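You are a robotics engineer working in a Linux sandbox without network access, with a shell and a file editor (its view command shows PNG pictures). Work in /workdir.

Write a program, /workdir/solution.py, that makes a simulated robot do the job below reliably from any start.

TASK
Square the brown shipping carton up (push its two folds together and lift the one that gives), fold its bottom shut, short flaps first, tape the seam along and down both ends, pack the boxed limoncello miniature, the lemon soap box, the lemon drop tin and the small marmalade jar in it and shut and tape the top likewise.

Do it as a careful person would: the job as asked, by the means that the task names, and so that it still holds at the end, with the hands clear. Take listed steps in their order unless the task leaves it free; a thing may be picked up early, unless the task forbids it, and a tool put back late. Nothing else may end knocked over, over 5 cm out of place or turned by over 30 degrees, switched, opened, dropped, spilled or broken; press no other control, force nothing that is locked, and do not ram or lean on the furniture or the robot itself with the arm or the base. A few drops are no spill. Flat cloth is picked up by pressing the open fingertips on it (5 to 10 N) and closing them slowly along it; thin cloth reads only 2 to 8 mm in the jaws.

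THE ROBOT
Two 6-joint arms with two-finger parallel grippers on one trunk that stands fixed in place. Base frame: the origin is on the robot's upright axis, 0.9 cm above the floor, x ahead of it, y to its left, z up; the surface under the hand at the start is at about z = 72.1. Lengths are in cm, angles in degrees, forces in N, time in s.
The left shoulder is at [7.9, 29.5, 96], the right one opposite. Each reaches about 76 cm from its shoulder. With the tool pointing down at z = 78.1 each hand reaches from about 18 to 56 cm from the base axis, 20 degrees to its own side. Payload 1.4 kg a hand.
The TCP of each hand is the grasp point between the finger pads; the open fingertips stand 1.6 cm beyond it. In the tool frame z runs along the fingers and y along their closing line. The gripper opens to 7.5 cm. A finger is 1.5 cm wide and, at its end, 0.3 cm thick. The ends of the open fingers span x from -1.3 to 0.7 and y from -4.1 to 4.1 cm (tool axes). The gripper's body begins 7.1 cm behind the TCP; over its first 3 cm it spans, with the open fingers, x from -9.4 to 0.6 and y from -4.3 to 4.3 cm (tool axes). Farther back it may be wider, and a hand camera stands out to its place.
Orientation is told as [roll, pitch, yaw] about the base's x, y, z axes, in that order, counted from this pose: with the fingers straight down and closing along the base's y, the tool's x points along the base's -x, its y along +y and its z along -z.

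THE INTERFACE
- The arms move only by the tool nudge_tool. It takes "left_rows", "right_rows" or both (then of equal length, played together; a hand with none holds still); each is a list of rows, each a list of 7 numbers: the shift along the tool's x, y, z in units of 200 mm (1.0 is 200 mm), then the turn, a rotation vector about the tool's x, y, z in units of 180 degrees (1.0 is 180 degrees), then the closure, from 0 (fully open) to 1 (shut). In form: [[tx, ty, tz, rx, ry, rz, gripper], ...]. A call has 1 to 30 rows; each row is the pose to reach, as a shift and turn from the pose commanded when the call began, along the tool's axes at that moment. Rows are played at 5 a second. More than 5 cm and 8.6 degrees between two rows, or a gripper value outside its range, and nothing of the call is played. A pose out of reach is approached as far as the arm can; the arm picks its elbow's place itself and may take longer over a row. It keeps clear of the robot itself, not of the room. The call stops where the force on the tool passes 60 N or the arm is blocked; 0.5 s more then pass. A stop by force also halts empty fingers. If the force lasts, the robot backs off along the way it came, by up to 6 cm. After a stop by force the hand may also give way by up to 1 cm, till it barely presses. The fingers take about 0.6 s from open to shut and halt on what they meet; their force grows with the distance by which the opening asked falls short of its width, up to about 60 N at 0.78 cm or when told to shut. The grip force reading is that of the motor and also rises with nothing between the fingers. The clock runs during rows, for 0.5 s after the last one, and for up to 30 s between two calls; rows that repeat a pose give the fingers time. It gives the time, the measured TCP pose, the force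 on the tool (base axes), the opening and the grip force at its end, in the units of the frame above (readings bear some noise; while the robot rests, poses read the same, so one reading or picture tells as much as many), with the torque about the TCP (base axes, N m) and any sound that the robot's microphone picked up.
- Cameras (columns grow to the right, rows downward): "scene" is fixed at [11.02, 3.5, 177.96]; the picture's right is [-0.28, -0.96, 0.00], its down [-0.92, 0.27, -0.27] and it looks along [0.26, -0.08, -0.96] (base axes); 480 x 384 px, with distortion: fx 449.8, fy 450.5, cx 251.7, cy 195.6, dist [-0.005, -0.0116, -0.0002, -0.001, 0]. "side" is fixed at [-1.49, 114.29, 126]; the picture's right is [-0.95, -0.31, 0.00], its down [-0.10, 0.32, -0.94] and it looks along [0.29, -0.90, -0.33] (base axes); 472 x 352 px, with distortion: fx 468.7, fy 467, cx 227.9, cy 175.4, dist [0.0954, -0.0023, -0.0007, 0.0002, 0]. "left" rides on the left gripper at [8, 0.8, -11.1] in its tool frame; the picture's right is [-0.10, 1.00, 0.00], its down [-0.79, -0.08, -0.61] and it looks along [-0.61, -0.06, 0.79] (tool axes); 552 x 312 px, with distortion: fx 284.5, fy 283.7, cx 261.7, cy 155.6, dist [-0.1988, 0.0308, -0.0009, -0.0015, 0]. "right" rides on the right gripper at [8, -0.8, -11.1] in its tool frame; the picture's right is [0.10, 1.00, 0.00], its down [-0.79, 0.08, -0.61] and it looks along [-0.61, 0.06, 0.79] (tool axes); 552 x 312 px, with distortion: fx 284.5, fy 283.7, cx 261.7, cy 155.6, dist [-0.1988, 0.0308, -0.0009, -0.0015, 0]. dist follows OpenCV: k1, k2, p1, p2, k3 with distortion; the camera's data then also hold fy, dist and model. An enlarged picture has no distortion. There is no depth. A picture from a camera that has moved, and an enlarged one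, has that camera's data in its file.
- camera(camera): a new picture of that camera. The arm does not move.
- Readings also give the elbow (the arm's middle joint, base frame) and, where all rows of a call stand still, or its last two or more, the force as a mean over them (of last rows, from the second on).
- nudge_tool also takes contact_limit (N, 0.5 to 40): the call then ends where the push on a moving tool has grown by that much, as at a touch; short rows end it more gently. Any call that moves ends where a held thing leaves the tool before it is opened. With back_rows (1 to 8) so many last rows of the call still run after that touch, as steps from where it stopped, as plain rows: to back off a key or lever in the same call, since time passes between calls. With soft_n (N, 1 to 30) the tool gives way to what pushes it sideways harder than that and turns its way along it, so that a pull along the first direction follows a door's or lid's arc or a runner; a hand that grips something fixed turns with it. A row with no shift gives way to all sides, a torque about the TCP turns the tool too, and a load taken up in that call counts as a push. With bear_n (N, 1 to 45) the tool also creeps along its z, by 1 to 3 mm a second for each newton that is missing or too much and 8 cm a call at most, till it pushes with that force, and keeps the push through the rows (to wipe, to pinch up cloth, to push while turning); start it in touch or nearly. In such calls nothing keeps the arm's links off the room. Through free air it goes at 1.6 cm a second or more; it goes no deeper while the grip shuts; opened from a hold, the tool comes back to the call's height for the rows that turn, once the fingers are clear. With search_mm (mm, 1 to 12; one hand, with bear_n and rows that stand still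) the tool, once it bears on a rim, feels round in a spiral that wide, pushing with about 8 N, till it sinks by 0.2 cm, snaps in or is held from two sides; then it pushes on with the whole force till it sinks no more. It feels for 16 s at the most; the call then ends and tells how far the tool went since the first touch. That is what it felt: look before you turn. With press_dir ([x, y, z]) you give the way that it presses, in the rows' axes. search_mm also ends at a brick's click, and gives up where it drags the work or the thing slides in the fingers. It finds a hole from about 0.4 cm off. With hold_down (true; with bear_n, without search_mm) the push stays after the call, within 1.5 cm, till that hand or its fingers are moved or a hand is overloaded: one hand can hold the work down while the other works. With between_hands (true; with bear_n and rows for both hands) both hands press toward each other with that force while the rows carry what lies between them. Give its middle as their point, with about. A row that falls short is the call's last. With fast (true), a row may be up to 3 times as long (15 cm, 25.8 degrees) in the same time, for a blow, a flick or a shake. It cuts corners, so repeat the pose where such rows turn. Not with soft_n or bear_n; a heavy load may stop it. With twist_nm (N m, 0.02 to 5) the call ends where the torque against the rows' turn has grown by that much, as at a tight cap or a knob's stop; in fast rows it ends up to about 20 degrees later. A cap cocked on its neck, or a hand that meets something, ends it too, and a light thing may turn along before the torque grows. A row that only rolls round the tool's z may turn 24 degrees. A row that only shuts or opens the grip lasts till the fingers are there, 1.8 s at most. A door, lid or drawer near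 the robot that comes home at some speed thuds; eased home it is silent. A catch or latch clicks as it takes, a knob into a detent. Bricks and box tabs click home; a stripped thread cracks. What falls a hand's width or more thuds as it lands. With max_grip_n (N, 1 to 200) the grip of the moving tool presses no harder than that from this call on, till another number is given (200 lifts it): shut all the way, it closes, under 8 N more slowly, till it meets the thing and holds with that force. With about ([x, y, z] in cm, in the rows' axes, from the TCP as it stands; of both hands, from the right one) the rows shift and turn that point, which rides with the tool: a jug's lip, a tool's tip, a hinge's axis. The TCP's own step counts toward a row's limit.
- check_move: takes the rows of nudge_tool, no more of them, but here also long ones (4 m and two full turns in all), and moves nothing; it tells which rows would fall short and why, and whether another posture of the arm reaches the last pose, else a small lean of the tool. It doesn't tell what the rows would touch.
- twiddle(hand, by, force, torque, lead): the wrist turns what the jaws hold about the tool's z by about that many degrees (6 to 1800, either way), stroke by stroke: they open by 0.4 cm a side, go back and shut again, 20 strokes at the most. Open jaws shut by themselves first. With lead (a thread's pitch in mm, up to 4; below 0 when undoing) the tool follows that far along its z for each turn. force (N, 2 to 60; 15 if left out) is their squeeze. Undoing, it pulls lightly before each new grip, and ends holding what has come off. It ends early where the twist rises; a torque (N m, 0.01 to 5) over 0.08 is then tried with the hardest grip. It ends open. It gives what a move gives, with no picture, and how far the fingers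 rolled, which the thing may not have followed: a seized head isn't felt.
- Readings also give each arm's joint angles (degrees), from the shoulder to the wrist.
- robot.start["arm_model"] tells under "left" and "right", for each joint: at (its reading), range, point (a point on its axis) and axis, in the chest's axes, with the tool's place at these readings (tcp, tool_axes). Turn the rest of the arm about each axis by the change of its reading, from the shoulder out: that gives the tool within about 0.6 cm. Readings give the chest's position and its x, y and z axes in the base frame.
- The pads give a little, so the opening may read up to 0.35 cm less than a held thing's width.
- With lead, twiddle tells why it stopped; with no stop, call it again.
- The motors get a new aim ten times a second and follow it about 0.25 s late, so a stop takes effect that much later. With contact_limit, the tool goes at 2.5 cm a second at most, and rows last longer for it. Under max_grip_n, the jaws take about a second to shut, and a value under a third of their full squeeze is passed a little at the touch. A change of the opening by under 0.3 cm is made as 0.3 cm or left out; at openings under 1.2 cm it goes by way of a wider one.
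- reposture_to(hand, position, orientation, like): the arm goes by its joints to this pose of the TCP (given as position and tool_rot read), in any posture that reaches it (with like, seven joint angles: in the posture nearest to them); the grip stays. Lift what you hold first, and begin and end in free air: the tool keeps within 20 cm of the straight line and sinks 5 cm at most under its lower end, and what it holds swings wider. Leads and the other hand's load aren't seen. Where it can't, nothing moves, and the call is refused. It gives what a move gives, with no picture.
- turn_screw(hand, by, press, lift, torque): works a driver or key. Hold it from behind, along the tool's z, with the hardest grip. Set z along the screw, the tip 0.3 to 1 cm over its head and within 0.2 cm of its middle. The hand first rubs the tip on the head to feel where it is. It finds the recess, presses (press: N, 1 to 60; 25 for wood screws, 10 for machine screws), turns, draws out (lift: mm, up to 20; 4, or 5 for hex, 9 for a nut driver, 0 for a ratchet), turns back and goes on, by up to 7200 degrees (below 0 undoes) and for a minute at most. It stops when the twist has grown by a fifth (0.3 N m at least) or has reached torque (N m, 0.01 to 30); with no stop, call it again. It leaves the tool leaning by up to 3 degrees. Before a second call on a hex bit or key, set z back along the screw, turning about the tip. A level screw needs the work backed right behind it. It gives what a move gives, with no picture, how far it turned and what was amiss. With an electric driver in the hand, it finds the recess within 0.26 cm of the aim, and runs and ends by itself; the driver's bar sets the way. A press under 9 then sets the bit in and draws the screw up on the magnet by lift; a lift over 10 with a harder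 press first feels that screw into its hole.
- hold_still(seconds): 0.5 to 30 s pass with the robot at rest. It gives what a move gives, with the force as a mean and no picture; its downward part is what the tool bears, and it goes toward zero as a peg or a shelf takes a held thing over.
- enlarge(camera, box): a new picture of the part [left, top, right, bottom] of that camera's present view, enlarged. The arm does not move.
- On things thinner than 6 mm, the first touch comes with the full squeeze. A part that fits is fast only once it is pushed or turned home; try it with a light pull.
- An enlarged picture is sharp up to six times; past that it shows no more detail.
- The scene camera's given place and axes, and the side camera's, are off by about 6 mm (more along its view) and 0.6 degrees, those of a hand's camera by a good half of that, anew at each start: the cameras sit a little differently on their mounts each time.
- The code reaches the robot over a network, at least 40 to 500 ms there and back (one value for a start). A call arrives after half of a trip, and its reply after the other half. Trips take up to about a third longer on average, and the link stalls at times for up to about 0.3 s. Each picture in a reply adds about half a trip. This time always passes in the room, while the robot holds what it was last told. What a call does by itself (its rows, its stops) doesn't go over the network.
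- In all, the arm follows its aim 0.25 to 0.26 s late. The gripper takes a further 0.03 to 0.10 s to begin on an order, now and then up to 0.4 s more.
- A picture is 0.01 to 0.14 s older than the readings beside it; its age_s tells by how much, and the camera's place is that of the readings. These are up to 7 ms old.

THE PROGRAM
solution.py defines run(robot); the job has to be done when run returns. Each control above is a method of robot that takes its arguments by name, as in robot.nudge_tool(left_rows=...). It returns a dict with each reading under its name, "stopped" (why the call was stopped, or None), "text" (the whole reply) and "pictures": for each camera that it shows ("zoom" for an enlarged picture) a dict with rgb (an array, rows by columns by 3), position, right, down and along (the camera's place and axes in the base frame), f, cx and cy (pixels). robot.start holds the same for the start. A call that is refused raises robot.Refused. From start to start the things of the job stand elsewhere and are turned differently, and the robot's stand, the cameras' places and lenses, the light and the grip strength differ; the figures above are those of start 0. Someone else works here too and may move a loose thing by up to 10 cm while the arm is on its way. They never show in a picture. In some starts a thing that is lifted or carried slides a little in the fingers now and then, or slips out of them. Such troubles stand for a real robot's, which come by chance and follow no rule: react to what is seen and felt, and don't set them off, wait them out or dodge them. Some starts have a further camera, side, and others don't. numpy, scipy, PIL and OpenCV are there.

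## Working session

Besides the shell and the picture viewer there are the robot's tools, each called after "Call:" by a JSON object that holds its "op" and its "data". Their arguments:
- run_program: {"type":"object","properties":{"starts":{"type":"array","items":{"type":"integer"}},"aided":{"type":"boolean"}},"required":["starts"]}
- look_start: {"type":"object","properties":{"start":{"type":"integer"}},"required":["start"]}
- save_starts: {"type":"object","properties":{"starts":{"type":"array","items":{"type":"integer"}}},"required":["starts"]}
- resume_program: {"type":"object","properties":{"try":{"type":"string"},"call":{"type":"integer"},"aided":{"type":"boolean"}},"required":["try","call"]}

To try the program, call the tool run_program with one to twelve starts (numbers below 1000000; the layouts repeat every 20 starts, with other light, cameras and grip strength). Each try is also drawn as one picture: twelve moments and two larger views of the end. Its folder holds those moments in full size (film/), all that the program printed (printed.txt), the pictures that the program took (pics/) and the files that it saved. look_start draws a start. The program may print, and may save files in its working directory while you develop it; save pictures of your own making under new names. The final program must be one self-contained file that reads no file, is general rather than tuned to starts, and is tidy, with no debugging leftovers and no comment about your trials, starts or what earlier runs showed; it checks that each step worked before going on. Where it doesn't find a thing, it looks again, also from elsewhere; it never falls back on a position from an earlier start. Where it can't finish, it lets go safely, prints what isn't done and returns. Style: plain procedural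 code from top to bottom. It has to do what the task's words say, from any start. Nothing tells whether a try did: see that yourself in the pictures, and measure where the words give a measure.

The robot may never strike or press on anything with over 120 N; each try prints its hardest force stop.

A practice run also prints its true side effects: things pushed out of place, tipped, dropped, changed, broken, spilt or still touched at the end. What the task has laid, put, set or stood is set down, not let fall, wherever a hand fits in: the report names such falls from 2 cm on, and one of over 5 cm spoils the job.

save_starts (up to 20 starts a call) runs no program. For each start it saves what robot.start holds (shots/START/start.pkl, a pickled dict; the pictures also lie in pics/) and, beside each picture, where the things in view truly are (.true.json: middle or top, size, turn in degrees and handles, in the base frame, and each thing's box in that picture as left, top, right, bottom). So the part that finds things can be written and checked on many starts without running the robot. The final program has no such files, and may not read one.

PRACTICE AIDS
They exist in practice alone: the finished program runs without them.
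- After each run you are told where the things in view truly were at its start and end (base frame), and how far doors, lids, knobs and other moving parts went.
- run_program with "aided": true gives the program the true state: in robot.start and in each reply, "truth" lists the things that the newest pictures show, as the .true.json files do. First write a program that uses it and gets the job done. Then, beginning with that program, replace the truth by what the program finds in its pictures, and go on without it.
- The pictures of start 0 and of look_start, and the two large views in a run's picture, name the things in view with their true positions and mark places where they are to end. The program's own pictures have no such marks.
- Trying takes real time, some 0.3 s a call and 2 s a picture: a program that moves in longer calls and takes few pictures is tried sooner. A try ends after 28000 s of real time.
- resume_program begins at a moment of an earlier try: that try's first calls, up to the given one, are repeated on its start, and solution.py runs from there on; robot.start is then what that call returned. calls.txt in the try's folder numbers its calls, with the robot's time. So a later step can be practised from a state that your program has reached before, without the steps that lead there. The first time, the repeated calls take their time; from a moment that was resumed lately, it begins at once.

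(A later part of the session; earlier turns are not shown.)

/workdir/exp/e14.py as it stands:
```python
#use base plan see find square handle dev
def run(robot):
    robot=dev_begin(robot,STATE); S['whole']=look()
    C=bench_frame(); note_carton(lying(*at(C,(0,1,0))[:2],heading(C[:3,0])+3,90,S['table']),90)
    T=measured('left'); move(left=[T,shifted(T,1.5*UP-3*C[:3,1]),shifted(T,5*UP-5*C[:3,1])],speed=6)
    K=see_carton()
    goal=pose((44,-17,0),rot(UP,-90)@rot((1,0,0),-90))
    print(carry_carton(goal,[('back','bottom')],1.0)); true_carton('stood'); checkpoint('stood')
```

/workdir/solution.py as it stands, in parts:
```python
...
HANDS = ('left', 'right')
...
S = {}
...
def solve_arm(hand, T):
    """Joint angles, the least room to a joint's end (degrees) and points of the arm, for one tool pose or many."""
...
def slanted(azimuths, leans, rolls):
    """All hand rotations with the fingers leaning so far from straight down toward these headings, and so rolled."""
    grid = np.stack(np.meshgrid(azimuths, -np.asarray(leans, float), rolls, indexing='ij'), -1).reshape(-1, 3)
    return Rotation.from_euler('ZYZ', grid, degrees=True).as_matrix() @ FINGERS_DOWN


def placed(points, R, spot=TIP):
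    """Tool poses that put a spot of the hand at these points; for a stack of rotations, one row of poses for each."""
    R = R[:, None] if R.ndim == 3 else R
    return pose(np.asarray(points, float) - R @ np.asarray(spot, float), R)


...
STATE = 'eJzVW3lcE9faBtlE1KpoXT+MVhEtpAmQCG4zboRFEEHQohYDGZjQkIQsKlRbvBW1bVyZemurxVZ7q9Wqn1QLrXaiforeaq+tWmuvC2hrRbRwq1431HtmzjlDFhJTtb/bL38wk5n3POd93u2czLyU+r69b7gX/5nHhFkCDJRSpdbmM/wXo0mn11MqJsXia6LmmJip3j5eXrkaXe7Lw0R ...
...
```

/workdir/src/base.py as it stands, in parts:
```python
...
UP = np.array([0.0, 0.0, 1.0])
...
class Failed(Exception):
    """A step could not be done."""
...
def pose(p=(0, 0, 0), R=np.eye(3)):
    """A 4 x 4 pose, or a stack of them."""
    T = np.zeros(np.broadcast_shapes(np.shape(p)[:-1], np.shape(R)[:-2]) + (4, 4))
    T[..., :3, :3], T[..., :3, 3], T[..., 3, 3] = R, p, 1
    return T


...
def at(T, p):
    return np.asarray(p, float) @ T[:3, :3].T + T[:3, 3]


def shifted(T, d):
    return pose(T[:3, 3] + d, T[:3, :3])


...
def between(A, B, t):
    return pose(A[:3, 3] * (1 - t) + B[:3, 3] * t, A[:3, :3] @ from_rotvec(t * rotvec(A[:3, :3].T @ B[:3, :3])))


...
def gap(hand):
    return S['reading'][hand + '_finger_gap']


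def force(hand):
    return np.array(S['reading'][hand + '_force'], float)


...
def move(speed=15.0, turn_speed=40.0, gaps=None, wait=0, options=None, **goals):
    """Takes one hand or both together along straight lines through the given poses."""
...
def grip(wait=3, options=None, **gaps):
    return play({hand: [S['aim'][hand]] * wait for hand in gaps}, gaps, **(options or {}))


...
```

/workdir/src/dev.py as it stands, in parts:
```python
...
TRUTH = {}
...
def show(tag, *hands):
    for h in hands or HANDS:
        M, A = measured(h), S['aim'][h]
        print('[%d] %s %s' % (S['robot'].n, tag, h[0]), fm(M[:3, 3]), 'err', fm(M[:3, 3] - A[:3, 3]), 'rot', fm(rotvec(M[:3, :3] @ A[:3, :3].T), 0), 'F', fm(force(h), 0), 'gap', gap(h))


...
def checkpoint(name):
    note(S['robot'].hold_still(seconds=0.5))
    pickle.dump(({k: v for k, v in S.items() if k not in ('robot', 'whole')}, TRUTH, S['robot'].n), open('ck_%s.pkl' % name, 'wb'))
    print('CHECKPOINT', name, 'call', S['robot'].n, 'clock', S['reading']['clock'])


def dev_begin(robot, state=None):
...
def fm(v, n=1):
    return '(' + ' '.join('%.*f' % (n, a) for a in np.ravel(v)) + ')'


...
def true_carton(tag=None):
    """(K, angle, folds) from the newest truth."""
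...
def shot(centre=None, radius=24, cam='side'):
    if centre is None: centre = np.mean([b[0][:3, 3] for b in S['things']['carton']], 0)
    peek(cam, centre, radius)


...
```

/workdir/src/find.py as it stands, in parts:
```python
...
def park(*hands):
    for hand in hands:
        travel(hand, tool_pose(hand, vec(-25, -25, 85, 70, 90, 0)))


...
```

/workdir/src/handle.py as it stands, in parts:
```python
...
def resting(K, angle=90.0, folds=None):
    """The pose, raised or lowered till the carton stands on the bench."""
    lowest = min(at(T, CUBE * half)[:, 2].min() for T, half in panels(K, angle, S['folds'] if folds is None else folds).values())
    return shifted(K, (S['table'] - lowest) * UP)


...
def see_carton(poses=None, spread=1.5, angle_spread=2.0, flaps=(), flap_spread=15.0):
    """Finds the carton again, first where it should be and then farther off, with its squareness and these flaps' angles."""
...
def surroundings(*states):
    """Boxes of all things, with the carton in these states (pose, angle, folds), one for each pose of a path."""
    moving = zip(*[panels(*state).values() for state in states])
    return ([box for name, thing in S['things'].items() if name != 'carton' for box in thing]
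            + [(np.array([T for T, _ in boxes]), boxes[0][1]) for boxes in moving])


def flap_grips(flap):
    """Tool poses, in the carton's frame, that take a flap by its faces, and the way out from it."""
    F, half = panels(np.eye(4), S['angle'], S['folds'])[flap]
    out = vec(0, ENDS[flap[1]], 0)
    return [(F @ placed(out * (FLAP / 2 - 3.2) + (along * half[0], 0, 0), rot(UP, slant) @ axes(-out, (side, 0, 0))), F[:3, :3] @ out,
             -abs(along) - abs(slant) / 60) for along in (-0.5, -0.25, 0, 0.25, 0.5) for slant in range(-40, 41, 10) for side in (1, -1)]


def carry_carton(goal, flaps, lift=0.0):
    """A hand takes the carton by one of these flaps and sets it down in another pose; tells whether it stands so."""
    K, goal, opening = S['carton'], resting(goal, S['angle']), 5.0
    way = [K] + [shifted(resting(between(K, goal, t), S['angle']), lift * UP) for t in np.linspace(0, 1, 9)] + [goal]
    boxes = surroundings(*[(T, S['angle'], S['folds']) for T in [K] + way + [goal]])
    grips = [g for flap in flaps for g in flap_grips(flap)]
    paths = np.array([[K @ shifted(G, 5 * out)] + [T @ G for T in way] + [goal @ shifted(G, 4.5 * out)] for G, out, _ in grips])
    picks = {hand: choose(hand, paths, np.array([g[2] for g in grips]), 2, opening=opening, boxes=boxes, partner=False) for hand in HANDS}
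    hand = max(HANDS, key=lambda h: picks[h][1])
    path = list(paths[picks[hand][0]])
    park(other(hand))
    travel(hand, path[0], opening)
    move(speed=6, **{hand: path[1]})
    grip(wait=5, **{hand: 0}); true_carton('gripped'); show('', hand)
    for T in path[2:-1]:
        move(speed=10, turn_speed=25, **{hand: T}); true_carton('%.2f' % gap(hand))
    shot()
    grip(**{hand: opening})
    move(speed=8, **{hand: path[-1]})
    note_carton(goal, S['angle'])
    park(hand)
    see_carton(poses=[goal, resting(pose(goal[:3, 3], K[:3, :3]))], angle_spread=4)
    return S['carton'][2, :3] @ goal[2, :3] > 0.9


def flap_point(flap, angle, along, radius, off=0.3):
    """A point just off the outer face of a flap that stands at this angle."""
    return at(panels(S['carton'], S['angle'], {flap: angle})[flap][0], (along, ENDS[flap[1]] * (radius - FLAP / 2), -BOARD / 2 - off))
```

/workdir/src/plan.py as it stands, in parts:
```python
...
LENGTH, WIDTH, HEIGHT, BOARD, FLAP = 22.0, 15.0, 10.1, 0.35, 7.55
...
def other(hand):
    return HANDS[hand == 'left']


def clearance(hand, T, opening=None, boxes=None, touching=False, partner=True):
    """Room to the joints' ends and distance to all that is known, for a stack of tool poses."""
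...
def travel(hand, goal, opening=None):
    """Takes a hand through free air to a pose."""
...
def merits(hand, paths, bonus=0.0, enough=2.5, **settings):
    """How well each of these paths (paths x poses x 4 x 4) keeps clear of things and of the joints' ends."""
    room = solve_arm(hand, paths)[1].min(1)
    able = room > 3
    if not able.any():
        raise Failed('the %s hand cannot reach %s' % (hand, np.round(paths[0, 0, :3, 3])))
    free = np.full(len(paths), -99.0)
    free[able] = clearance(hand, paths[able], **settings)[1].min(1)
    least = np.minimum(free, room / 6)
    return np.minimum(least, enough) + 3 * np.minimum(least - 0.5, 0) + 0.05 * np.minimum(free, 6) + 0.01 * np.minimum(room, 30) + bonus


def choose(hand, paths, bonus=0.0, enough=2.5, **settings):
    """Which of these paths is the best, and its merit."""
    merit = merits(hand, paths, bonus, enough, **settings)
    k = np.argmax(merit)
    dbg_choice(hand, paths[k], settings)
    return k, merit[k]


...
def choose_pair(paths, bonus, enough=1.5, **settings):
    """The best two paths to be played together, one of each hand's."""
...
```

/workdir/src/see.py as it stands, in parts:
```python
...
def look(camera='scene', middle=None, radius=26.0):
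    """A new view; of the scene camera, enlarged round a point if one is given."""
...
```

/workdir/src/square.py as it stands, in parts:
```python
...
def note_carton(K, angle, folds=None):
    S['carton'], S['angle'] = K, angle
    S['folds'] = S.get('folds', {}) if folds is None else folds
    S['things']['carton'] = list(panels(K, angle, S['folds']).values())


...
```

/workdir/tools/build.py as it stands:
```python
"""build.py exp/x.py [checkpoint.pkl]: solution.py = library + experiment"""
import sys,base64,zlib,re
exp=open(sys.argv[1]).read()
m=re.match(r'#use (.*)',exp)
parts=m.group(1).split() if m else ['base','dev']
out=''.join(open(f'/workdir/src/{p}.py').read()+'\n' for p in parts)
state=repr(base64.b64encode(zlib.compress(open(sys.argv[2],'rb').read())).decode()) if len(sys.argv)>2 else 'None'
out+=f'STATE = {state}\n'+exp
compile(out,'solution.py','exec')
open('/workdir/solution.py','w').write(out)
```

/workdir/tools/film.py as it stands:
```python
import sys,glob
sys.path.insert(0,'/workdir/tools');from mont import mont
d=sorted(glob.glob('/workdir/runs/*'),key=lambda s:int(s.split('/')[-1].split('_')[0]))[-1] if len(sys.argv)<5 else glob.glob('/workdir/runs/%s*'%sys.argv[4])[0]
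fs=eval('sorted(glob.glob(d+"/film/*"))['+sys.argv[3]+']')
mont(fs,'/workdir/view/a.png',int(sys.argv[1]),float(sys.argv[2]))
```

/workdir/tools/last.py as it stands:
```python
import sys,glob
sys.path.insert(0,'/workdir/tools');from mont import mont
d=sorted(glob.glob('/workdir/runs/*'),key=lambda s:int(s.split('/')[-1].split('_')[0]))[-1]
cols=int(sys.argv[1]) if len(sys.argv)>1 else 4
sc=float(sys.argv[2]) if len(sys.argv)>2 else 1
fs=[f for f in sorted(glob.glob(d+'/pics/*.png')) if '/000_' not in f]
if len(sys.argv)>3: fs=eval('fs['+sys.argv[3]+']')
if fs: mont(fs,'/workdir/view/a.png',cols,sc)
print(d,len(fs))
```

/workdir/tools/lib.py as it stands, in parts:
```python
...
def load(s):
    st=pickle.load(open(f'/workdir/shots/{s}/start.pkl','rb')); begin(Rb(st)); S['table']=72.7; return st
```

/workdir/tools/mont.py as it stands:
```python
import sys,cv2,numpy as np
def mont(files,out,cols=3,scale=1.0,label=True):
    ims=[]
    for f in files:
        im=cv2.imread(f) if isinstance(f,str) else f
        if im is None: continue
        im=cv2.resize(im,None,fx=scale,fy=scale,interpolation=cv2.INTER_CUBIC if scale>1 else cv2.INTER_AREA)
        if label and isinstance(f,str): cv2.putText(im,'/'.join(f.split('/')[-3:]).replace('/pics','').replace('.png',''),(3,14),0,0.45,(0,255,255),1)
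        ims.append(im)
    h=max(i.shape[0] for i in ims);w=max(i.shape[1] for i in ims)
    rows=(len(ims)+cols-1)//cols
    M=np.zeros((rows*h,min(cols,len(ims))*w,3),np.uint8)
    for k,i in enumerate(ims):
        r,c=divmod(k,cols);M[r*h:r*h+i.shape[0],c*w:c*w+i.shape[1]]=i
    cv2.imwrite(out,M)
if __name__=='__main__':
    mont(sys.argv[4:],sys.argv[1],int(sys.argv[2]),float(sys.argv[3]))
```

```bash
cd /workdir; cat tools/lib.py; cat > /tmp/r.py <<'E'
import runpy,numpy as np
G=runpy.run_path('/workdir/solution.py')['run'].__globals__; globals().update(G)
S['offsets']={h:np.full(6,1.0)*[.5,.5,.5,2,2,2] for h in HANDS}
for roll in (0,90):
  print('roll',roll,' lean range (deg from down, + away from foot); cols r=',list(range(20,71,5)))
  for z in (1,8,15,22,28):
    o=[]
    for r in range(20,71,5):
        L=np.arange(-70,121,2); R=slanted([0],L,[roll]); ok=solve_arm('right',placed([(6+r,-30,72.5+z)],R))[1][:,0]>3
        o.append('%4d..%-3d'%(L[ok].min(),L[ok].max()) if ok.any() else '   --    ')
    print('z%2d'%z,*o)
E
python /tmp/r.py
```

```text
import sys,os
sys.path.insert(0,'/workdir/tools')
from mont import mont
for _p in os.environ.get('PARTS','base plan see find dev').split(): exec(compile(open(f'/workdir/src/{_p}.py').read(),_p,'exec'))
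def draw(view,boxes,camera=None,im=None,col=None):
    im=view['rgb'][:,:,::-1].astype(np.uint8).copy() if im is None else im
    camera=view['pose'] if camera is None else camera
    w,l,n,c=edge_marks(view,camera,boxes)
    if len(w):
        for p,k in zip(project(view,mark_places(boxes,w,l),camera)[0],np.abs(c).argmax(1)): cv2.circle(im,tuple((p*8).round().astype(int)),6,col or [(0,0,255),(0,255,0),(255,0,0)][k],-1,cv2.LINE_AA,3)
    cv2.drawContours(im,cv2.findContours(view['hidden'],cv2.RETR_LIST,cv2.CHAIN_APPROX_NONE)[0],-1,(255,255,0),1)
    return im
class Rb:
    def __init__(s,st): s.start=st
def load(s):
    st=pickle.load(open(f'/workdir/shots/{s}/start.pkl','rb')); begin(Rb(st)); S['table']=72.7; return st
roll 0  lean range (deg from down, + away from foot); cols r= [20, 25, 30, 35, 40, 45, 50, 55, 60, 65, 70]
z 1  -54..28   -44..40   -36..54   -26..58   -18..64    -6..68     6..74    16..80    28..86    38..94    52..112
z 8  -48..36   -38..44   -30..54   -22..68   -12..70    -4..74     8..80    18..84    30..90    40..96    52..106
z15  -36..54   -28..56   -20..64   -14..74    -6..80     2..82    12..86    22..90    32..94    44..100   56..110
z22  -16..66   -12..74    -8..76    -2..84     4..90    10..92    18..94    28..98    38..102   48..106   60..114
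z28    4..72     4..86     6..88     8..94    12..100   18..100   26..102   36..104   44..108   54..112   66..120
roll 90  lean range (deg from down, + away from foot); cols r= [20, 25, 30, 35, 40, 45, 50, 55, 60, 65, 70]
z 1  -56..20   -48..32   -40..48   -32..52   -24..58   -16..64    -6..70     6..76    18..84    30..96    44..100
z 8  -48..28   -40..36   -32..46   -26..60   -18..64   -12..70    -4..74     8..80    18..86    30..96    44..112
z15  -34..44   -28..48   -22..54   -16..66   -12..74    -4..76     2..80    12..86    22..92    34..100   46..120
z22  -12..66   -12..64   -10..66    -6..76    -2..84     4..86    10..88    18..92    28..98    38..104   50..120
z28    6..76     2..78     4..78     4..86     8..92    12..94    18..96    26..100   34..104   44..110   56..120
```

```bash
cd /workdir; python - <<'E'
s=open('src/handle.py').read()
a=s.index('def carry_carton'); b=s.index('def flap_point')
new='''def carry_carton(goal, flaps, lift=0.0):
    """A hand takes the carton by one of these flaps and sets it down in another pose; tells whether it stands so."""
    K, goal, opening = S['carton'], resting(goal, S['angle']), 5.5
    way = [shifted(resting(between(K, goal, k / 9), S['angle']), lift * (3 < k < 9) * UP) for k in range(10)]
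    boxes = surroundings(*[(T, S['angle'], S['folds']) for T in [K] + way + [goal]])
    paths, bonus, loose = [], [], []
    for G, out, liking in [g for flap in flaps for g in flap_grips(flap)]:
        for first in range(4 if K[2, :3] @ goal[2, :3] < 0.9 else 1):
            held = [placed(at(T @ G, (0, 0, 0.5)), (way[max(k, first)] @ G)[:3, :3], (0, 0, 0.5)) for k, T in enumerate(way)]
            paths.append([shifted(held[0], 5 * K[:3, :3] @ out)] + held + [shifted(held[-1], 4.5 * goal[:3, :3] @ out)])
            bonus.append(liking - 0.2 * first)
            loose.append(first)
    picks = {hand: choose(hand, np.array(paths), np.array(bonus), 2, opening=opening, boxes=boxes, partner=False) for hand in HANDS}
    hand = max(HANDS, key=lambda h: picks[h][1])
    path, first = paths[picks[hand][0]], loose[picks[hand][0]]
    park(other(hand))
    travel(hand, path[0], opening)
    move(speed=6, **{hand: path[1]})
    grip(**{hand: 0.5 + 0.6 * first})
    move(speed=8, **{hand: path[1:first + 2]})
    grip(wait=5, **{hand: 0}); true_carton('gripped %d' % first); show('', hand); shot()
    for T in path[first + 2:-1]:
        move(speed=10, turn_speed=25, **{hand: T}); true_carton('%.2f' % gap(hand))
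    shot()
    grip(**{hand: opening})
    move(speed=8, **{hand: path[-1]})
    note_carton(goal, S['angle'])
    park(hand)
    see_carton(poses=[goal, resting(pose(goal[:3, 3], K[:3, :3]))], angle_spread=4)
    return S['carton'][2, :3] @ goal[2, :3] > 0.9


'''
open('src/handle.py','w').write(s[:a]+new+s[b:])
s=open('src/plan.py').read()
s=s.replace('''    if not able.any():
        raise Failed('the %s hand cannot reach %s' % (hand, np.round(paths[0, 0, :3, 3])))
    free = np.full(len(paths), -99.0)
    free[able] = clearance(hand, paths[able], **settings)[1].min(1)
''','''    free = np.full(len(paths), -99.0)
    if able.any():
        free[able] = clearance(hand, paths[able], **settings)[1].min(1)
''')
open('src/plan.py','w').write(s)
E
python tools/build.py exp/e14.py runs/025_start15/ck_over.pkl && python tools/dry.py 15 v | tail -20
```

```text
   seen (53.5 -13.6 79.2) az -96 (90.0) share 1.00 wide 0.0
   choose l free -1.1 room -31 z (0.00 -0.50 -0.87) q (36 67 14 80 66 130)
   choose r free -0.7 room 5 z (0.00 0.50 -0.87) q (6 45 51 81 60 97)
[135]  r (45.4 -10.1 96.5) err (-0.0 0.0 -0.0) rot (-0 0 0) F (0 -0 0) gap 0.0
   seen (44.0 -17.0 83.9) az -90 (90.0) share 1.00 wide 0.0
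True
CHECKPOINT stood call 148 clock 0.0
dry ok
```

Call:
{"op": "resume_program", "data": {"try": "025_start15", "call": 124, "aided": true}}

```text
start 15: the program ran to its end; ended at 380 s after 23 calls; force stops 0; side effects: none; picture: runs/036_start15/film.png
truly, at the start (base frame, cm): brown shipping carton middle [49.6, -11.7, 72.2], turned -96.0 degrees; boxed limoncello miniature middle [62.2, 21.3, 74.7], turned 172.0 degrees; brown shipping carton inside top [45.1, -11.2, 79.9], turned -96.0 degrees; lemon soap box middle [63.9, 29.9, 74.3], turned 172.0 degrees; lemon drop tin middle [64.5, 9.8, 74.2], turned 169.0 degrees; small marmalade jar middle [55.7, 11.5, 74.8], turned 169.0 degrees; brown shipping carton front bottom flap middle [40.7, -10.8, 72.2], turned to 0.0 degrees (shut 90.0, open 0.0); brown shipping carton back bottom flap middle [39.2, -25.7, 73.1], turned to 0.0 degrees (shut 90.0, open 0.0); brown shipping carton left bottom flap middle [41.5, -7.3, 72.8], turned to 0.0 degrees (shut 90.0, open 0.0); brown shipping carton back wall middle [48.0, -26.6, 73.1], turned to 178.0 degrees (shut 90.0, open 0.0); brown shipping carton left wall middle [49.9, -8.2, 72.8], turned to 2.0 degrees (shut 90.0, open 0.0); terracotta tile middle [45.8, 64.3, 72.5], turned -88.0 degrees; brown shipping carton front top flap middle [58.4, -12.6, 72.2], turned to 0.0 degrees (shut 90.0, open 0.0); brown shipping carton left top flap middle [58.4, -9.1, 72.8], turned to 0.0 degrees (shut 90.0, open 0.0); brown shipping carton back top flap middle [56.9, -27.5, 73.1], turned to 0.0 degrees (shut 90.0, open 0.0); folded blue t-shirt middle [65.2, 64.1, 77.2], turned -87.0 degrees
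truly, at the end (base frame, cm): brown shipping carton middle [31.5, -13.5, 72.2], turned -98.0 degrees; boxed limoncello miniature middle [62.2, 21.3, 74.7], turned 172.0 degrees; lemon soap box middle [63.9, 29.9, 74.3], turned 172.0 degrees; lemon drop tin middle [64.5, 9.8, 74.2], turned 169.0 degrees; small marmalade jar middle [55.7, 11.5, 74.8], turned 169.0 degrees; brown shipping carton back wall middle [31.1, -16.7, 87.2], turned to 102.5 degrees (shut 90.0, open 0.0); brown shipping carton back top flap middle [39.9, -18.0, 87.2], turned to 0.2 degrees (shut 90.0, open 0.0); brown shipping carton back bottom flap middle [22.3, -15.4, 86.8], turned to 5.8 degrees (shut 90.0, open 0.0); brown shipping carton right wall middle [29.7, -26.2, 79.7], turned to 77.5 degrees (shut 90.0, open 0.0); brown shipping carton right bottom flap middle [21.3, -24.9, 79.7], turned to 0.8 degrees (shut 90.0, open 0.0); brown shipping carton right top flap middle [38.1, -27.4, 79.6], turned to -0.1 degrees (shut 90.0, open 0.0)
truly, parts that move: brown shipping carton front bottom flap turns from 90 (shut) to 0 (open) degrees: 0 at the start, 0 to 1.4 on the way, 1.3 at the end; brown shipping carton back bottom flap turns from 90 (shut) to 0 (open) degrees: 0 at the start, -1.7 to 18.5 on the way, 5.8 at the end; brown shipping carton left bottom flap turns from 90 (shut) to 0 (open) degrees: 0 at the start, 0 to 0.6 on the way, 0.6 at the end; brown shipping carton back wall turns from 90 (shut) to 0 (open) degrees: 178 at the start, 86.6 to 178 on the way, 102.5 at the end; brown shipping carton left wall turns from 90 (shut) to 0 (open) degrees: 2 at the start, 2 to 93.4 on the way, 79 at the end; brown shipping carton front top flap turns from 90 (shut) to 0 (open) degrees: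 0 at the start, 0 to 9.7 on the way, 2.8 at the end; brown shipping carton left top flap turns from 90 (shut) to 0 (open) degrees: 0 at the start, 0 to 0 on the way, 0 at the end; brown shipping carton back top flap turns from 90 (shut) to 0 (open) degrees: 0 at the start, 0 to 0.2 on the way, 0.2 at the end
   seen (52.9 -12.1 79.2) az -95 (89.1) share 0.75 wide 0.0
   choose l free -1.2 room -32 z (0.00 -0.50 -0.87) q (36 67 14 80 66 130)
   choose r free -0.7 room 5 z (0.00 0.50 -0.87) q (6 45 51 81 60 97)
[134] gripped 3 carton (51.4 -13.8 84.2) e az -98 z -0.07 fz -0.34 nz 0.94 ang 88.9  fb=1 rb=2 ft=1
[134]  r (44.4 -9.2 95.3) err (-0.5 0.1 -1.2) rot (-1 2 -0) F (0 1 -1) gap 3.37
[136] 3.37 carton (50.3 -14.2 85.8) e az -98 z -0.05 fz -0.50 nz 0.87 ang 88.8  fb=1 rb=2 ft=1
[137] 3.37 carton (49.1 -14.9 86.5) e az -99 z -0.04 fz -0.64 nz 0.76 ang 88.8  fb=1 rb=2 ft=1
[138] 3.37 carton (48.6 -15.4 86.9) e az -99 z -0.03 fz -0.75 nz 0.66 ang 88.8  fb=1 rb=2 ft=1
[139] 3.37 carton (49.3 -15.6 86.7) e az -99 z -0.01 fz -0.79 nz 0.61 ang 85.6  fb=1 rb=2 bb=-2 ft=3
[140] 3.37 carton (50.3 -16.1 86.3) e az -100 z -0.01 fz -0.84 nz 0.54 ang 82.8  fb=1 rb=2 ft=8
[141] 3.37 carton (51.9 -16.7 86.1) e az -101 z -0.00 fz -0.90 nz 0.43 ang 79.4  fb=1 rb=1 bb=7 ft=10
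   seen (31.5 -15.0 79.0) az -98 (76.8) share 0.60 wide 1.0
False
[146] stood carton (31.3 -15.1 79.7) e az -98 z 0.00 fz -0.00 nz 1.00 ang 77.5  bb=6
CHECKPOINT stood call 147 clock 379.6
```

```bash
cd /workdir; python tools/last.py 4 1 ':'; cp view/a.png view/b.png; python tools/film.py 4 0.6 '3:11'
```

```text
/workdir/runs/036_start15 5
```

View /workdir/view/b.png

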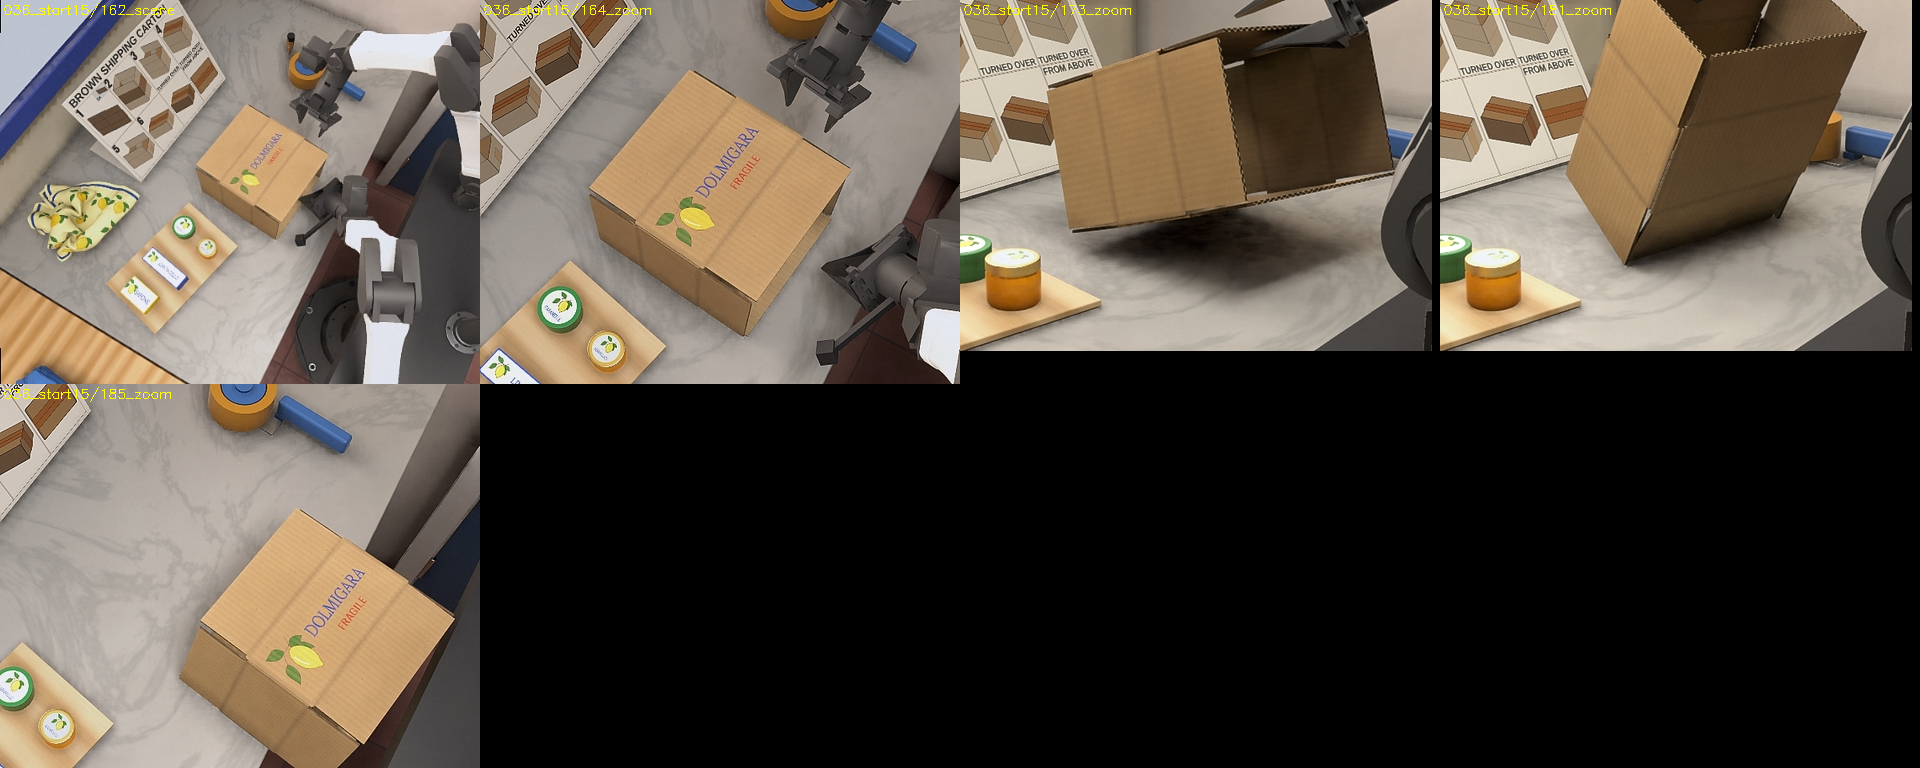

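```bash
cd /workdir; python -c "
import cv2
a=cv2.imread('runs/036_start15/pics/173_zoom.png')[:140,200:]
cv2.imwrite('view/b.png',cv2.resize(a,None,fx=3,fy=3,interpolation=cv2.INTER_CUBIC))
import pickle
for n,r,aim in pickle.load(open('runs/036_start15/log.pkl','rb')):
    print(n,r['clock'],r['right_position'],r['right_finger_gap'],r['right_finger_force'],[ (t['name'][22:],t['centre'],t['now']) for t in r.get('truth',[]) if t['name'].endswith('back bottom flap') or t['name'].endswith('back top flap')])
"
```

```text
126 321.6 [48.15, -28.13, 85.92] 6.0 0.2 [('back bottom flap', [44.1, -11.7, 87.5], 0.5), ('back top flap', [61.8, -13.2, 87.6], 0.0)]
128 332.6 [48.15, -28.13, 85.92] 6.0 0.0 [('back bottom flap', [44.1, -11.7, 87.5], 0.5), ('back top flap', [61.8, -13.2, 87.6], 0.0)]
129 340.5 [49.66, -12.26, 97.5] 5.51 0.1 [('back bottom flap', [44.1, -11.7, 87.5], 0.5), ('back top flap', [61.8, -13.2, 87.6], 0.0)]
130 343.9 [38.24, -6.6, 86.98] 5.51 0.1 [('back bottom flap', [44.1, -11.7, 87.5], 0.5), ('back top flap', [61.8, -13.2, 87.6], 0.0)]
131 345.8 [43.03, -7.28, 87.34] 5.51 0.0 [('back bottom flap', [44.1, -11.7, 87.5], 0.5), ('back top flap', [61.8, -13.2, 87.6], 0.0)]
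132 347.5 [43.45, -7.41, 87.85] 3.5 54.9 [('back bottom flap', [44.6, -12.1, 88.6], 3.6), ('back top flap', [62.2, -14.7, 88.9], 0.0)]
133 350.3 [44.64, -9.39, 95.43] 3.37 55.2 [('back bottom flap', [45.6, -13.8, 94.4], -0.5), ('back top flap', [62.2, -15.8, 88.5], 0.0)]
134 352.2 [44.64, -9.38, 95.44] 3.37 55.3 [('back bottom flap', [45.6, -13.8, 94.4], -0.5), ('back top flap', [62.2, -15.8, 88.5], 0.0)]
136 354.5 [45.63, -10.02, 98.23] 3.37 54.8 [('back bottom flap', [46.4, -14.4, 96.9], -0.5), ('back top flap', [61.7, -16.2, 88.0], 0.0)]
137 356.1 [46.72, -10.89, 99.71] 3.37 55.0 [('back bottom flap', [47.2, -15.2, 98.1], -0.5), ('back top flap', [60.7, -16.9, 86.6], 0.0)]
138 357.6 [48.08, -11.49, 100.43] 3.37 55.3 [('back bottom flap', [48.4, -15.8, 98.6], -0.6), ('back top flap', [60.1, -17.3, 85.3], 0.0)]
139 359.2 [49.69, -12.08, 100.25] 3.37 54.9 [('back bottom flap', [50.0, -16.4, 98.4], -1.7), ('back top flap', [60.6, -17.9, 84.3], 0.0)]
140 360.7 [51.17, -12.97, 99.53] 3.37 54.6 [('back bottom flap', [51.7, -17.4, 97.9], -0.5), ('back top flap', [61.1, -19.0, 82.9], 0.0)]
141 362.3 [53.24, -13.81, 98.61] 3.37 55.5 [('back bottom flap', [54.3, -18.5, 97.2], 6.9), ('back top flap', [62.1, -20.0, 81.3], 0.0)]
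143 364.7 [52.31, -13.49, 97.57] 5.47 0.4 [('back bottom flap', [53.9, -18.4, 96.7], 18.5), ('back top flap', [62.2, -20.0, 81.2], 0.0)]
```

View /workdir/view/b.png

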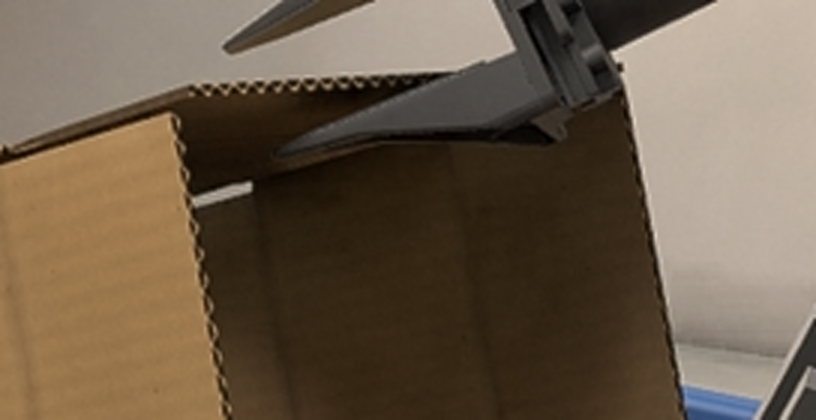

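```bash
cd /workdir; python - <<'E'
s=open('src/handle.py').read()
s=s.replace("    grip(**{hand: 0.5 + 0.6 * first})\n","")
s=s.replace("for along in (-0.5, -0.25, 0, 0.25, 0.5) for slant in range(-40, 41, 10)","for along in (-0.5, -0.25, 0, 0.25, 0.5) for slant in range(-50, 51, 10)")
s=s.replace("(FLAP / 2 - 3.2)","(FLAP / 2 - 2.8)")
s=s.replace('''        for first in range(4 if K[2, :3] @ goal[2, :3] < 0.9 else 1):
            held = [placed(at(T @ G, (0, 0, 0.5)), (way[max(k, first)] @ G)[:3, :3], (0, 0, 0.5)) for k, T in enumerate(way)]
''','''        for first, last in [(0, 9)] if K[2, :3] @ goal[2, :3] > 0.9 else [(a, b) for a in range(4) for b in (8, 9)]:
            held = [placed(at(T @ G, (0, 0, -1)), (way[np.clip(k, first, last)] @ G)[:3, :3], (0, 0, -1)) for k, T in enumerate(way)]
''')
s=s.replace("bonus.append(liking - 0.2 * first)\n            loose.append(first)","bonus.append(liking - 0.2 * first + 0.4 * last)\n            loose.append((first, last))")
s=s.replace("path, first = paths","path, (first, last) = paths")
s=s.replace("for T in path[first + 2:-1]:","for T in path[first + 2:last + 2]:")
s=s.replace("    move(speed=8, **{hand: path[-1]})","    move(speed=8, **{hand: path[-2:]})")
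s=s.replace("resting(goal, S['angle']), 5.5","resting(goal, S['angle']), 6.5")
open('src/handle.py','w').write(s)
E
python tools/build.py exp/e14.py runs/025_start15/ck_over.pkl && python tools/dry.py 15 v | tail -20
```

```text
   seen (53.5 -13.6 79.2) az -96 (90.0) share 1.00 wide 0.0
   choose l free -1.1 room -32 z (0.00 -0.50 -0.87) q (36 67 14 81 66 130)
   choose r free 2.0 room 9 z (0.17 0.16 -0.97) q (10 36 56 76 82 101)
[134]  r (43.6 -11.7 94.2) err (-0.0 0.0 -0.0) rot (-0 0 0) F (0 -0 0) gap 0.0
   seen (44.0 -17.0 83.9) az -90 (90.0) share 1.00 wide 0.0
True
CHECKPOINT stood call 147 clock 0.0
dry ok
```

Call:
{"op": "resume_program", "data": {"try": "025_start15", "call": 124, "aided": true}}

```text
start 15: the program ran to its end; ended at 373 s after 22 calls; force stops 0; side effects: none; picture: runs/037_start15/film.png
truly, at the start (base frame, cm): brown shipping carton middle [49.6, -11.7, 72.2], turned -96.0 degrees; boxed limoncello miniature middle [62.2, 21.3, 74.7], turned 172.0 degrees; brown shipping carton inside top [45.1, -11.2, 79.9], turned -96.0 degrees; lemon soap box middle [63.9, 29.9, 74.3], turned 172.0 degrees; lemon drop tin middle [64.5, 9.8, 74.2], turned 169.0 degrees; small marmalade jar middle [55.7, 11.5, 74.8], turned 169.0 degrees; brown shipping carton front bottom flap middle [40.7, -10.8, 72.2], turned to 0.0 degrees (shut 90.0, open 0.0); brown shipping carton back bottom flap middle [39.2, -25.7, 73.1], turned to 0.0 degrees (shut 90.0, open 0.0); brown shipping carton left bottom flap middle [41.5, -7.3, 72.8], turned to 0.0 degrees (shut 90.0, open 0.0); brown shipping carton back wall middle [48.0, -26.6, 73.1], turned to 178.0 degrees (shut 90.0, open 0.0); brown shipping carton left wall middle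 [49.9, -8.2, 72.8], turned to 2.0 degrees (shut 90.0, open 0.0); terracotta tile middle [45.8, 64.3, 72.5], turned -88.0 degrees; brown shipping carton front top flap middle [58.4, -12.6, 72.2], turned to 0.0 degrees (shut 90.0, open 0.0); brown shipping carton left top flap middle [58.4, -9.1, 72.8], turned to 0.0 degrees (shut 90.0, open 0.0); brown shipping carton back top flap middle [56.9, -27.5, 73.1], turned to 0.0 degrees (shut 90.0, open 0.0); folded blue t-shirt middle [65.2, 64.1, 77.2], turned -87.0 degrees
truly, at the end (base frame, cm): brown shipping carton middle [37.2, -15.3, 84.7], turned -90.0 degrees; boxed limoncello miniature middle [62.2, 21.3, 74.7], turned 172.0 degrees; brown shipping carton inside top [44.9, -15.4, 89.1], turned -90.0 degrees; lemon soap box middle [63.9, 29.9, 74.3], turned 172.0 degrees; lemon drop tin middle [64.5, 9.8, 74.2], turned 169.0 degrees; small marmalade jar middle [55.7, 11.5, 74.8], turned 169.0 degrees; brown shipping carton right bottom flap middle [44.8, -26.9, 93.2], turned to 1.5 degrees (shut 90.0, open 0.0); brown shipping carton front bottom flap middle [37.2, -15.3, 93.5], turned to -0.0 degrees (shut 90.0, open 0.0); brown shipping carton right wall middle [44.8, -27.0, 84.7], turned to 86.8 degrees (shut 90.0, open 0.0); brown shipping carton back bottom flap middle [52.5, -16.3, 93.5], turned to 0.5 degrees (shut 90.0, open 0.0)
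truly, parts that move: brown shipping carton front bottom flap turns from 90 (shut) to 0 (open) degrees: 0 at the start, 0 to 0 on the way, -0 at the end; brown shipping carton back bottom flap turns from 90 (shut) to 0 (open) degrees: 0 at the start, -2.4 to 0.5 on the way, 0.5 at the end; brown shipping carton left bottom flap turns from 90 (shut) to 0 (open) degrees: 0 at the start, 0 to 0.6 on the way, 0.6 at the end; brown shipping carton back wall turns from 90 (shut) to 0 (open) degrees: 178 at the start, 90.2 to 178 on the way, 93.2 at the end; brown shipping carton left wall turns from 90 (shut) to 0 (open) degrees: 2 at the start, 2 to 89.8 on the way, 86.8 at the end; brown shipping carton front top flap turns from 90 (shut) to 0 (open) degrees: 0 at the start, 0 to 0.1 on the way, 0.1 at the end; brown shipping carton left top flap turns from 90 (shut) to 0 (open) degrees: 0 at the start, 0 to 0 on the way, 0 at the end; brown shipping carton back top flap turns from 90 (shut) to 0 (open) degrees: 0 at the start, 0 to 0 on the way, 0 at the end
   seen (52.9 -12.1 79.2) az -95 (89.1) share 0.75 wide 0.0
   choose l free -0.9 room -16 z (0.00 -0.64 -0.77) q (35 69 14 72 58 132)
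   choose r free 2.0 room 9 z (0.17 0.17 -0.97) q (10 36 56 76 82 100)
[133] gripped 2 carton (51.9 -12.9 83.1) e az -93 z 0.01 fz -0.29 nz 0.96 ang 88.7  rb=2 bb=-2
[133]  r (42.8 -10.9 93.7) err (-0.3 -0.2 -0.5) rot (-0 1 0) F (0 0 0) gap 0.27
[135] 0.27 carton (51.1 -13.2 84.6) e az -93 z 0.01 fz -0.44 nz 0.90 ang 88.6  rb=2 bb=-2
[136] 0.27 carton (49.4 -13.9 86.1) e az -92 z 0.02 fz -0.61 nz 0.79 ang 88.4  rb=2 bb=-2
[137] 0.27 carton (48.4 -14.4 86.7) e az -92 z 0.01 fz -0.74 nz 0.68 ang 88.4  rb=2 bb=-2
[138] 0.27 carton (47.4 -14.8 86.9) e az -92 z 0.01 fz -0.84 nz 0.54 ang 88.3  rb=2 bb=-2
[139] 0.27 carton (47.0 -15.2 86.7) e az -91 z 0.00 fz -0.91 nz 0.41 ang 87.3  rb=2 bb=-2
[140] 0.27 carton (45.2 -15.8 85.9) e az -91 z 0.00 fz -0.98 nz 0.20 ang 86.8  rb=2
   seen (45.0 -15.5 83.9) az -90 (86.9) share 0.72 wide 0.0
True
[145] stood carton (44.9 -15.8 84.7) e az -90 z 0.00 fz -1.00 nz -0.00 ang 86.8  rb=2
CHECKPOINT stood call 146 clock 372.9
```

```bash
cd /workdir; cat > exp/e15.py <<'E'
#use base plan see find square handle dev
def fl(): return ' '.join('%s%s=%.0f'%(k.split()[1][0],k.split()[2][0],t['now']) for k,t in TRUTH.items() if k.endswith('flap') and abs(t['now'])>2 and t['call']==S['robot'].n)
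def run(robot):
    robot=dev_begin(robot,STATE); S['whole']=look()
    flaps={'left':('left','bottom'),'right':('right','bottom')}
    angles=[-25,0,30,60,90,115,135]
    boxes=surroundings(*[(S['carton'],S['angle'],{f:max(a,0) for f in flaps.values()}) for a in angles])
    turns=slanted(range(0,360,15),range(0,51,10),range(0,360,20))
    paths={h:placed([flap_point(flaps[h],a,0,4.5) for a in angles],turns) for h in HANDS}
    pair=choose_pair(paths,{h:-turns[:,2,2] for h in HANDS},opening=0.1,touching=True,boxes=boxes)
    R={h:pair[h][0,:3,:3] for h in HANDS}
    for h in HANDS: travel(h,pair[h][0],0.1)
    def to(*A): move(speed=6,wait=2,**{h:[placed(flap_point(flaps[h],a,0,4.5),R[h]) for a in A] for h in HANDS})
    last=-20
    for a in (30,60,90,120,150):
        to(*range(last,a+1,10)); true_carton(str(a)); print(fm(force('left'),0),fm(force('right'),0),end=' ')
        if a>=90: shot()
        last=max(-20,a-90); to(*range(a,last-1,-10)); print('free',fl())
    shot(); look('scene',S['carton'][:3,3])
    note_carton(S['carton'],S['angle'],true_carton()[2]); S['R']=R
    checkpoint('short')
E
python tools/build.py exp/e15.py runs/037_start15/ck_stood.pkl && time python tools/dry.py 15 v | tail -20
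```

```text
   choose l free 1.6 room 54 z (0.45 -0.45 -0.77) q (40 36 90 14 87 36)
   choose r free 1.7 room 26 z (0.17 0.00 -0.98) q (3 23 103 45 91 83)
(0 -0 -1) (0 -0 0) free 
(0 -0 -1) (0 -0 0) free 
(0 -0 -1) (0 -0 0) free 
(0 -0 -1) (0 -0 0) free 
(0 -0 -1) (0 -0 0) free 
CHECKPOINT short call 165 clock 0.0
dry ok
real	0m1.903s
user	0m1.809s
sys	0m0.252s
```

Call:
{"op": "resume_program", "data": {"try": "037_start15", "call": 146, "aided": true}}

```text
start 15: the program ran to its end; ended at 421 s after 19 calls; force stops 0; side effects: none; picture: runs/038_start15/film.png
truly, at the start (base frame, cm): brown shipping carton middle [49.6, -11.7, 72.2], turned -96.0 degrees; boxed limoncello miniature middle [62.2, 21.3, 74.7], turned 172.0 degrees; brown shipping carton inside top [45.1, -11.2, 79.9], turned -96.0 degrees; lemon soap box middle [63.9, 29.9, 74.3], turned 172.0 degrees; lemon drop tin middle [64.5, 9.8, 74.2], turned 169.0 degrees; small marmalade jar middle [55.7, 11.5, 74.8], turned 169.0 degrees; brown shipping carton front bottom flap middle [40.7, -10.8, 72.2], turned to 0.0 degrees (shut 90.0, open 0.0); brown shipping carton back bottom flap middle [39.2, -25.7, 73.1], turned to 0.0 degrees (shut 90.0, open 0.0); brown shipping carton left bottom flap middle [41.5, -7.3, 72.8], turned to 0.0 degrees (shut 90.0, open 0.0); brown shipping carton back wall middle [48.0, -26.6, 73.1], turned to 178.0 degrees (shut 90.0, open 0.0); brown shipping carton left wall middle [49.9, -8.2, 72.8], turned to 2.0 degrees (shut 90.0, open 0.0); terracotta tile middle [45.8, 64.3, 72.5], turned -88.0 degrees; brown shipping carton front top flap middle [58.4, -12.6, 72.2], turned to 0.0 degrees (shut 90.0, open 0.0); brown shipping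 carton left top flap middle [58.4, -9.1, 72.8], turned to 0.0 degrees (shut 90.0, open 0.0); brown shipping carton back top flap middle [56.9, -27.5, 73.1], turned to 0.0 degrees (shut 90.0, open 0.0); folded blue t-shirt middle [65.2, 64.1, 77.2], turned -87.0 degrees
truly, at the end (base frame, cm): brown shipping carton middle [38.6, -8.2, 84.7], turned -94.0 degrees; boxed limoncello miniature middle [62.2, 21.3, 74.7], turned 172.0 degrees; brown shipping carton inside top [46.2, -8.8, 89.1], turned -94.0 degrees; lemon soap box middle [63.9, 29.9, 74.3], turned 172.0 degrees; lemon drop tin middle [64.5, 9.8, 74.2], turned 169.0 degrees; small marmalade jar middle [55.7, 11.5, 74.8], turned 169.0 degrees; brown shipping carton right bottom flap middle [45.4, -20.0, 93.1], turned to 5.2 degrees (shut 90.0, open 0.0); brown shipping carton front bottom flap middle [38.5, -8.2, 93.5], turned to -0.2 degrees (shut 90.0, open 0.0); brown shipping carton left bottom flap middle [46.7, -0.9, 91.8], turned to 50.2 degrees (shut 90.0, open 0.0); brown shipping carton right wall middle [45.3, -20.3, 84.7], turned to 87.3 degrees (shut 90.0, open 0.0); brown shipping carton back bottom flap middle [53.8, -10.1, 93.5], turned to 0.5 degrees (shut 90.0, open 0.0); brown shipping carton back wall middle [53.8, -10.1, 84.7], turned to 92.7 degrees (shut 90.0, open 0.0); brown shipping carton left wall middle [47.1, 2.0, 84.7], turned to 87.3 degrees (shut 90.0, open 0.0); brown shipping carton right top flap middle [45.3, -20.3, 76.2], turned to -0.0 degrees (shut 90.0, open 0.0); brown shipping carton front top flap middle [38.5, -8.2, 75.8], turned to -0.4 degrees (shut 90.0, open 0.0); brown shipping carton back top flap middle [53.8, -10.1, 75.8], turned to 0.9 degrees (shut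 90.0, open 0.0)
truly, parts that move: brown shipping carton front bottom flap turns from 90 (shut) to 0 (open) degrees: 0 at the start, -1.7 to 0 on the way, -0.2 at the end; brown shipping carton back bottom flap turns from 90 (shut) to 0 (open) degrees: 0 at the start, -2.4 to 0.5 on the way, 0.5 at the end; brown shipping carton left bottom flap turns from 90 (shut) to 0 (open) degrees: 0 at the start, 0 to 93.3 on the way, 50.2 at the end; brown shipping carton back wall turns from 90 (shut) to 0 (open) degrees: 178 at the start, 90.2 to 178 on the way, 92.7 at the end; brown shipping carton left wall turns from 90 (shut) to 0 (open) degrees: 2 at the start, 2 to 89.8 on the way, 87.3 at the end; brown shipping carton front top flap turns from 90 (shut) to 0 (open) degrees: 0 at the start, -0.5 to 1.3 on the way, -0.4 at the end; brown shipping carton left top flap turns from 90 (shut) to 0 (open) degrees: 0 at the start, 0 to 0 on the way, 0 at the end; brown shipping carton back top flap turns from 90 (shut) to 0 (open) degrees: 0 at the start, 0 to 0.9 on the way, 0.9 at the end
   choose l free 1.6 room 54 z (0.45 -0.45 -0.77) q (40 36 90 14 87 36)
   choose r free 1.7 room 26 z (0.17 0.00 -0.98) q (3 23 103 45 91 83)
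[150] 30 carton (45.4 -16.0 84.7) e az -91 z 0.00 fz -1.00 nz 0.00 ang 86.7  rb=8 lb=8
(-2 4 -0) (-1 -4 2) free 
[152] 60 carton (46.0 -16.1 84.7) e az -92 z 0.00 fz -1.00 nz -0.00 ang 86.2  rb=17 lb=21
(-2 8 4) (-0 -5 4) free rb=5 lb=8
[154] 90 carton (46.8 -14.7 84.7) e az -93 z 0.00 fz -1.00 nz 0.00 ang 86.7  rb=12 fb=-2 lb=68
(0 4 5) (-1 -6 4) free rb=5 lb=36
[157] 120 carton (46.5 -12.7 84.7) e az -92 z 0.00 fz -1.00 nz 0.00 ang 87.4  rb=6 fb=-2 lb=93
(-1 2 4) (-0 -2 2) free rb=5 lb=48
[160] 150 carton (46.4 -9.4 84.7) e az -95 z 0.00 fz -1.00 nz 0.00 ang 87.1  rb=5 lb=74
(-0 -1 6) (0 1 0) free rb=5 lb=50
CHECKPOINT short call 165 clock 420.8
```

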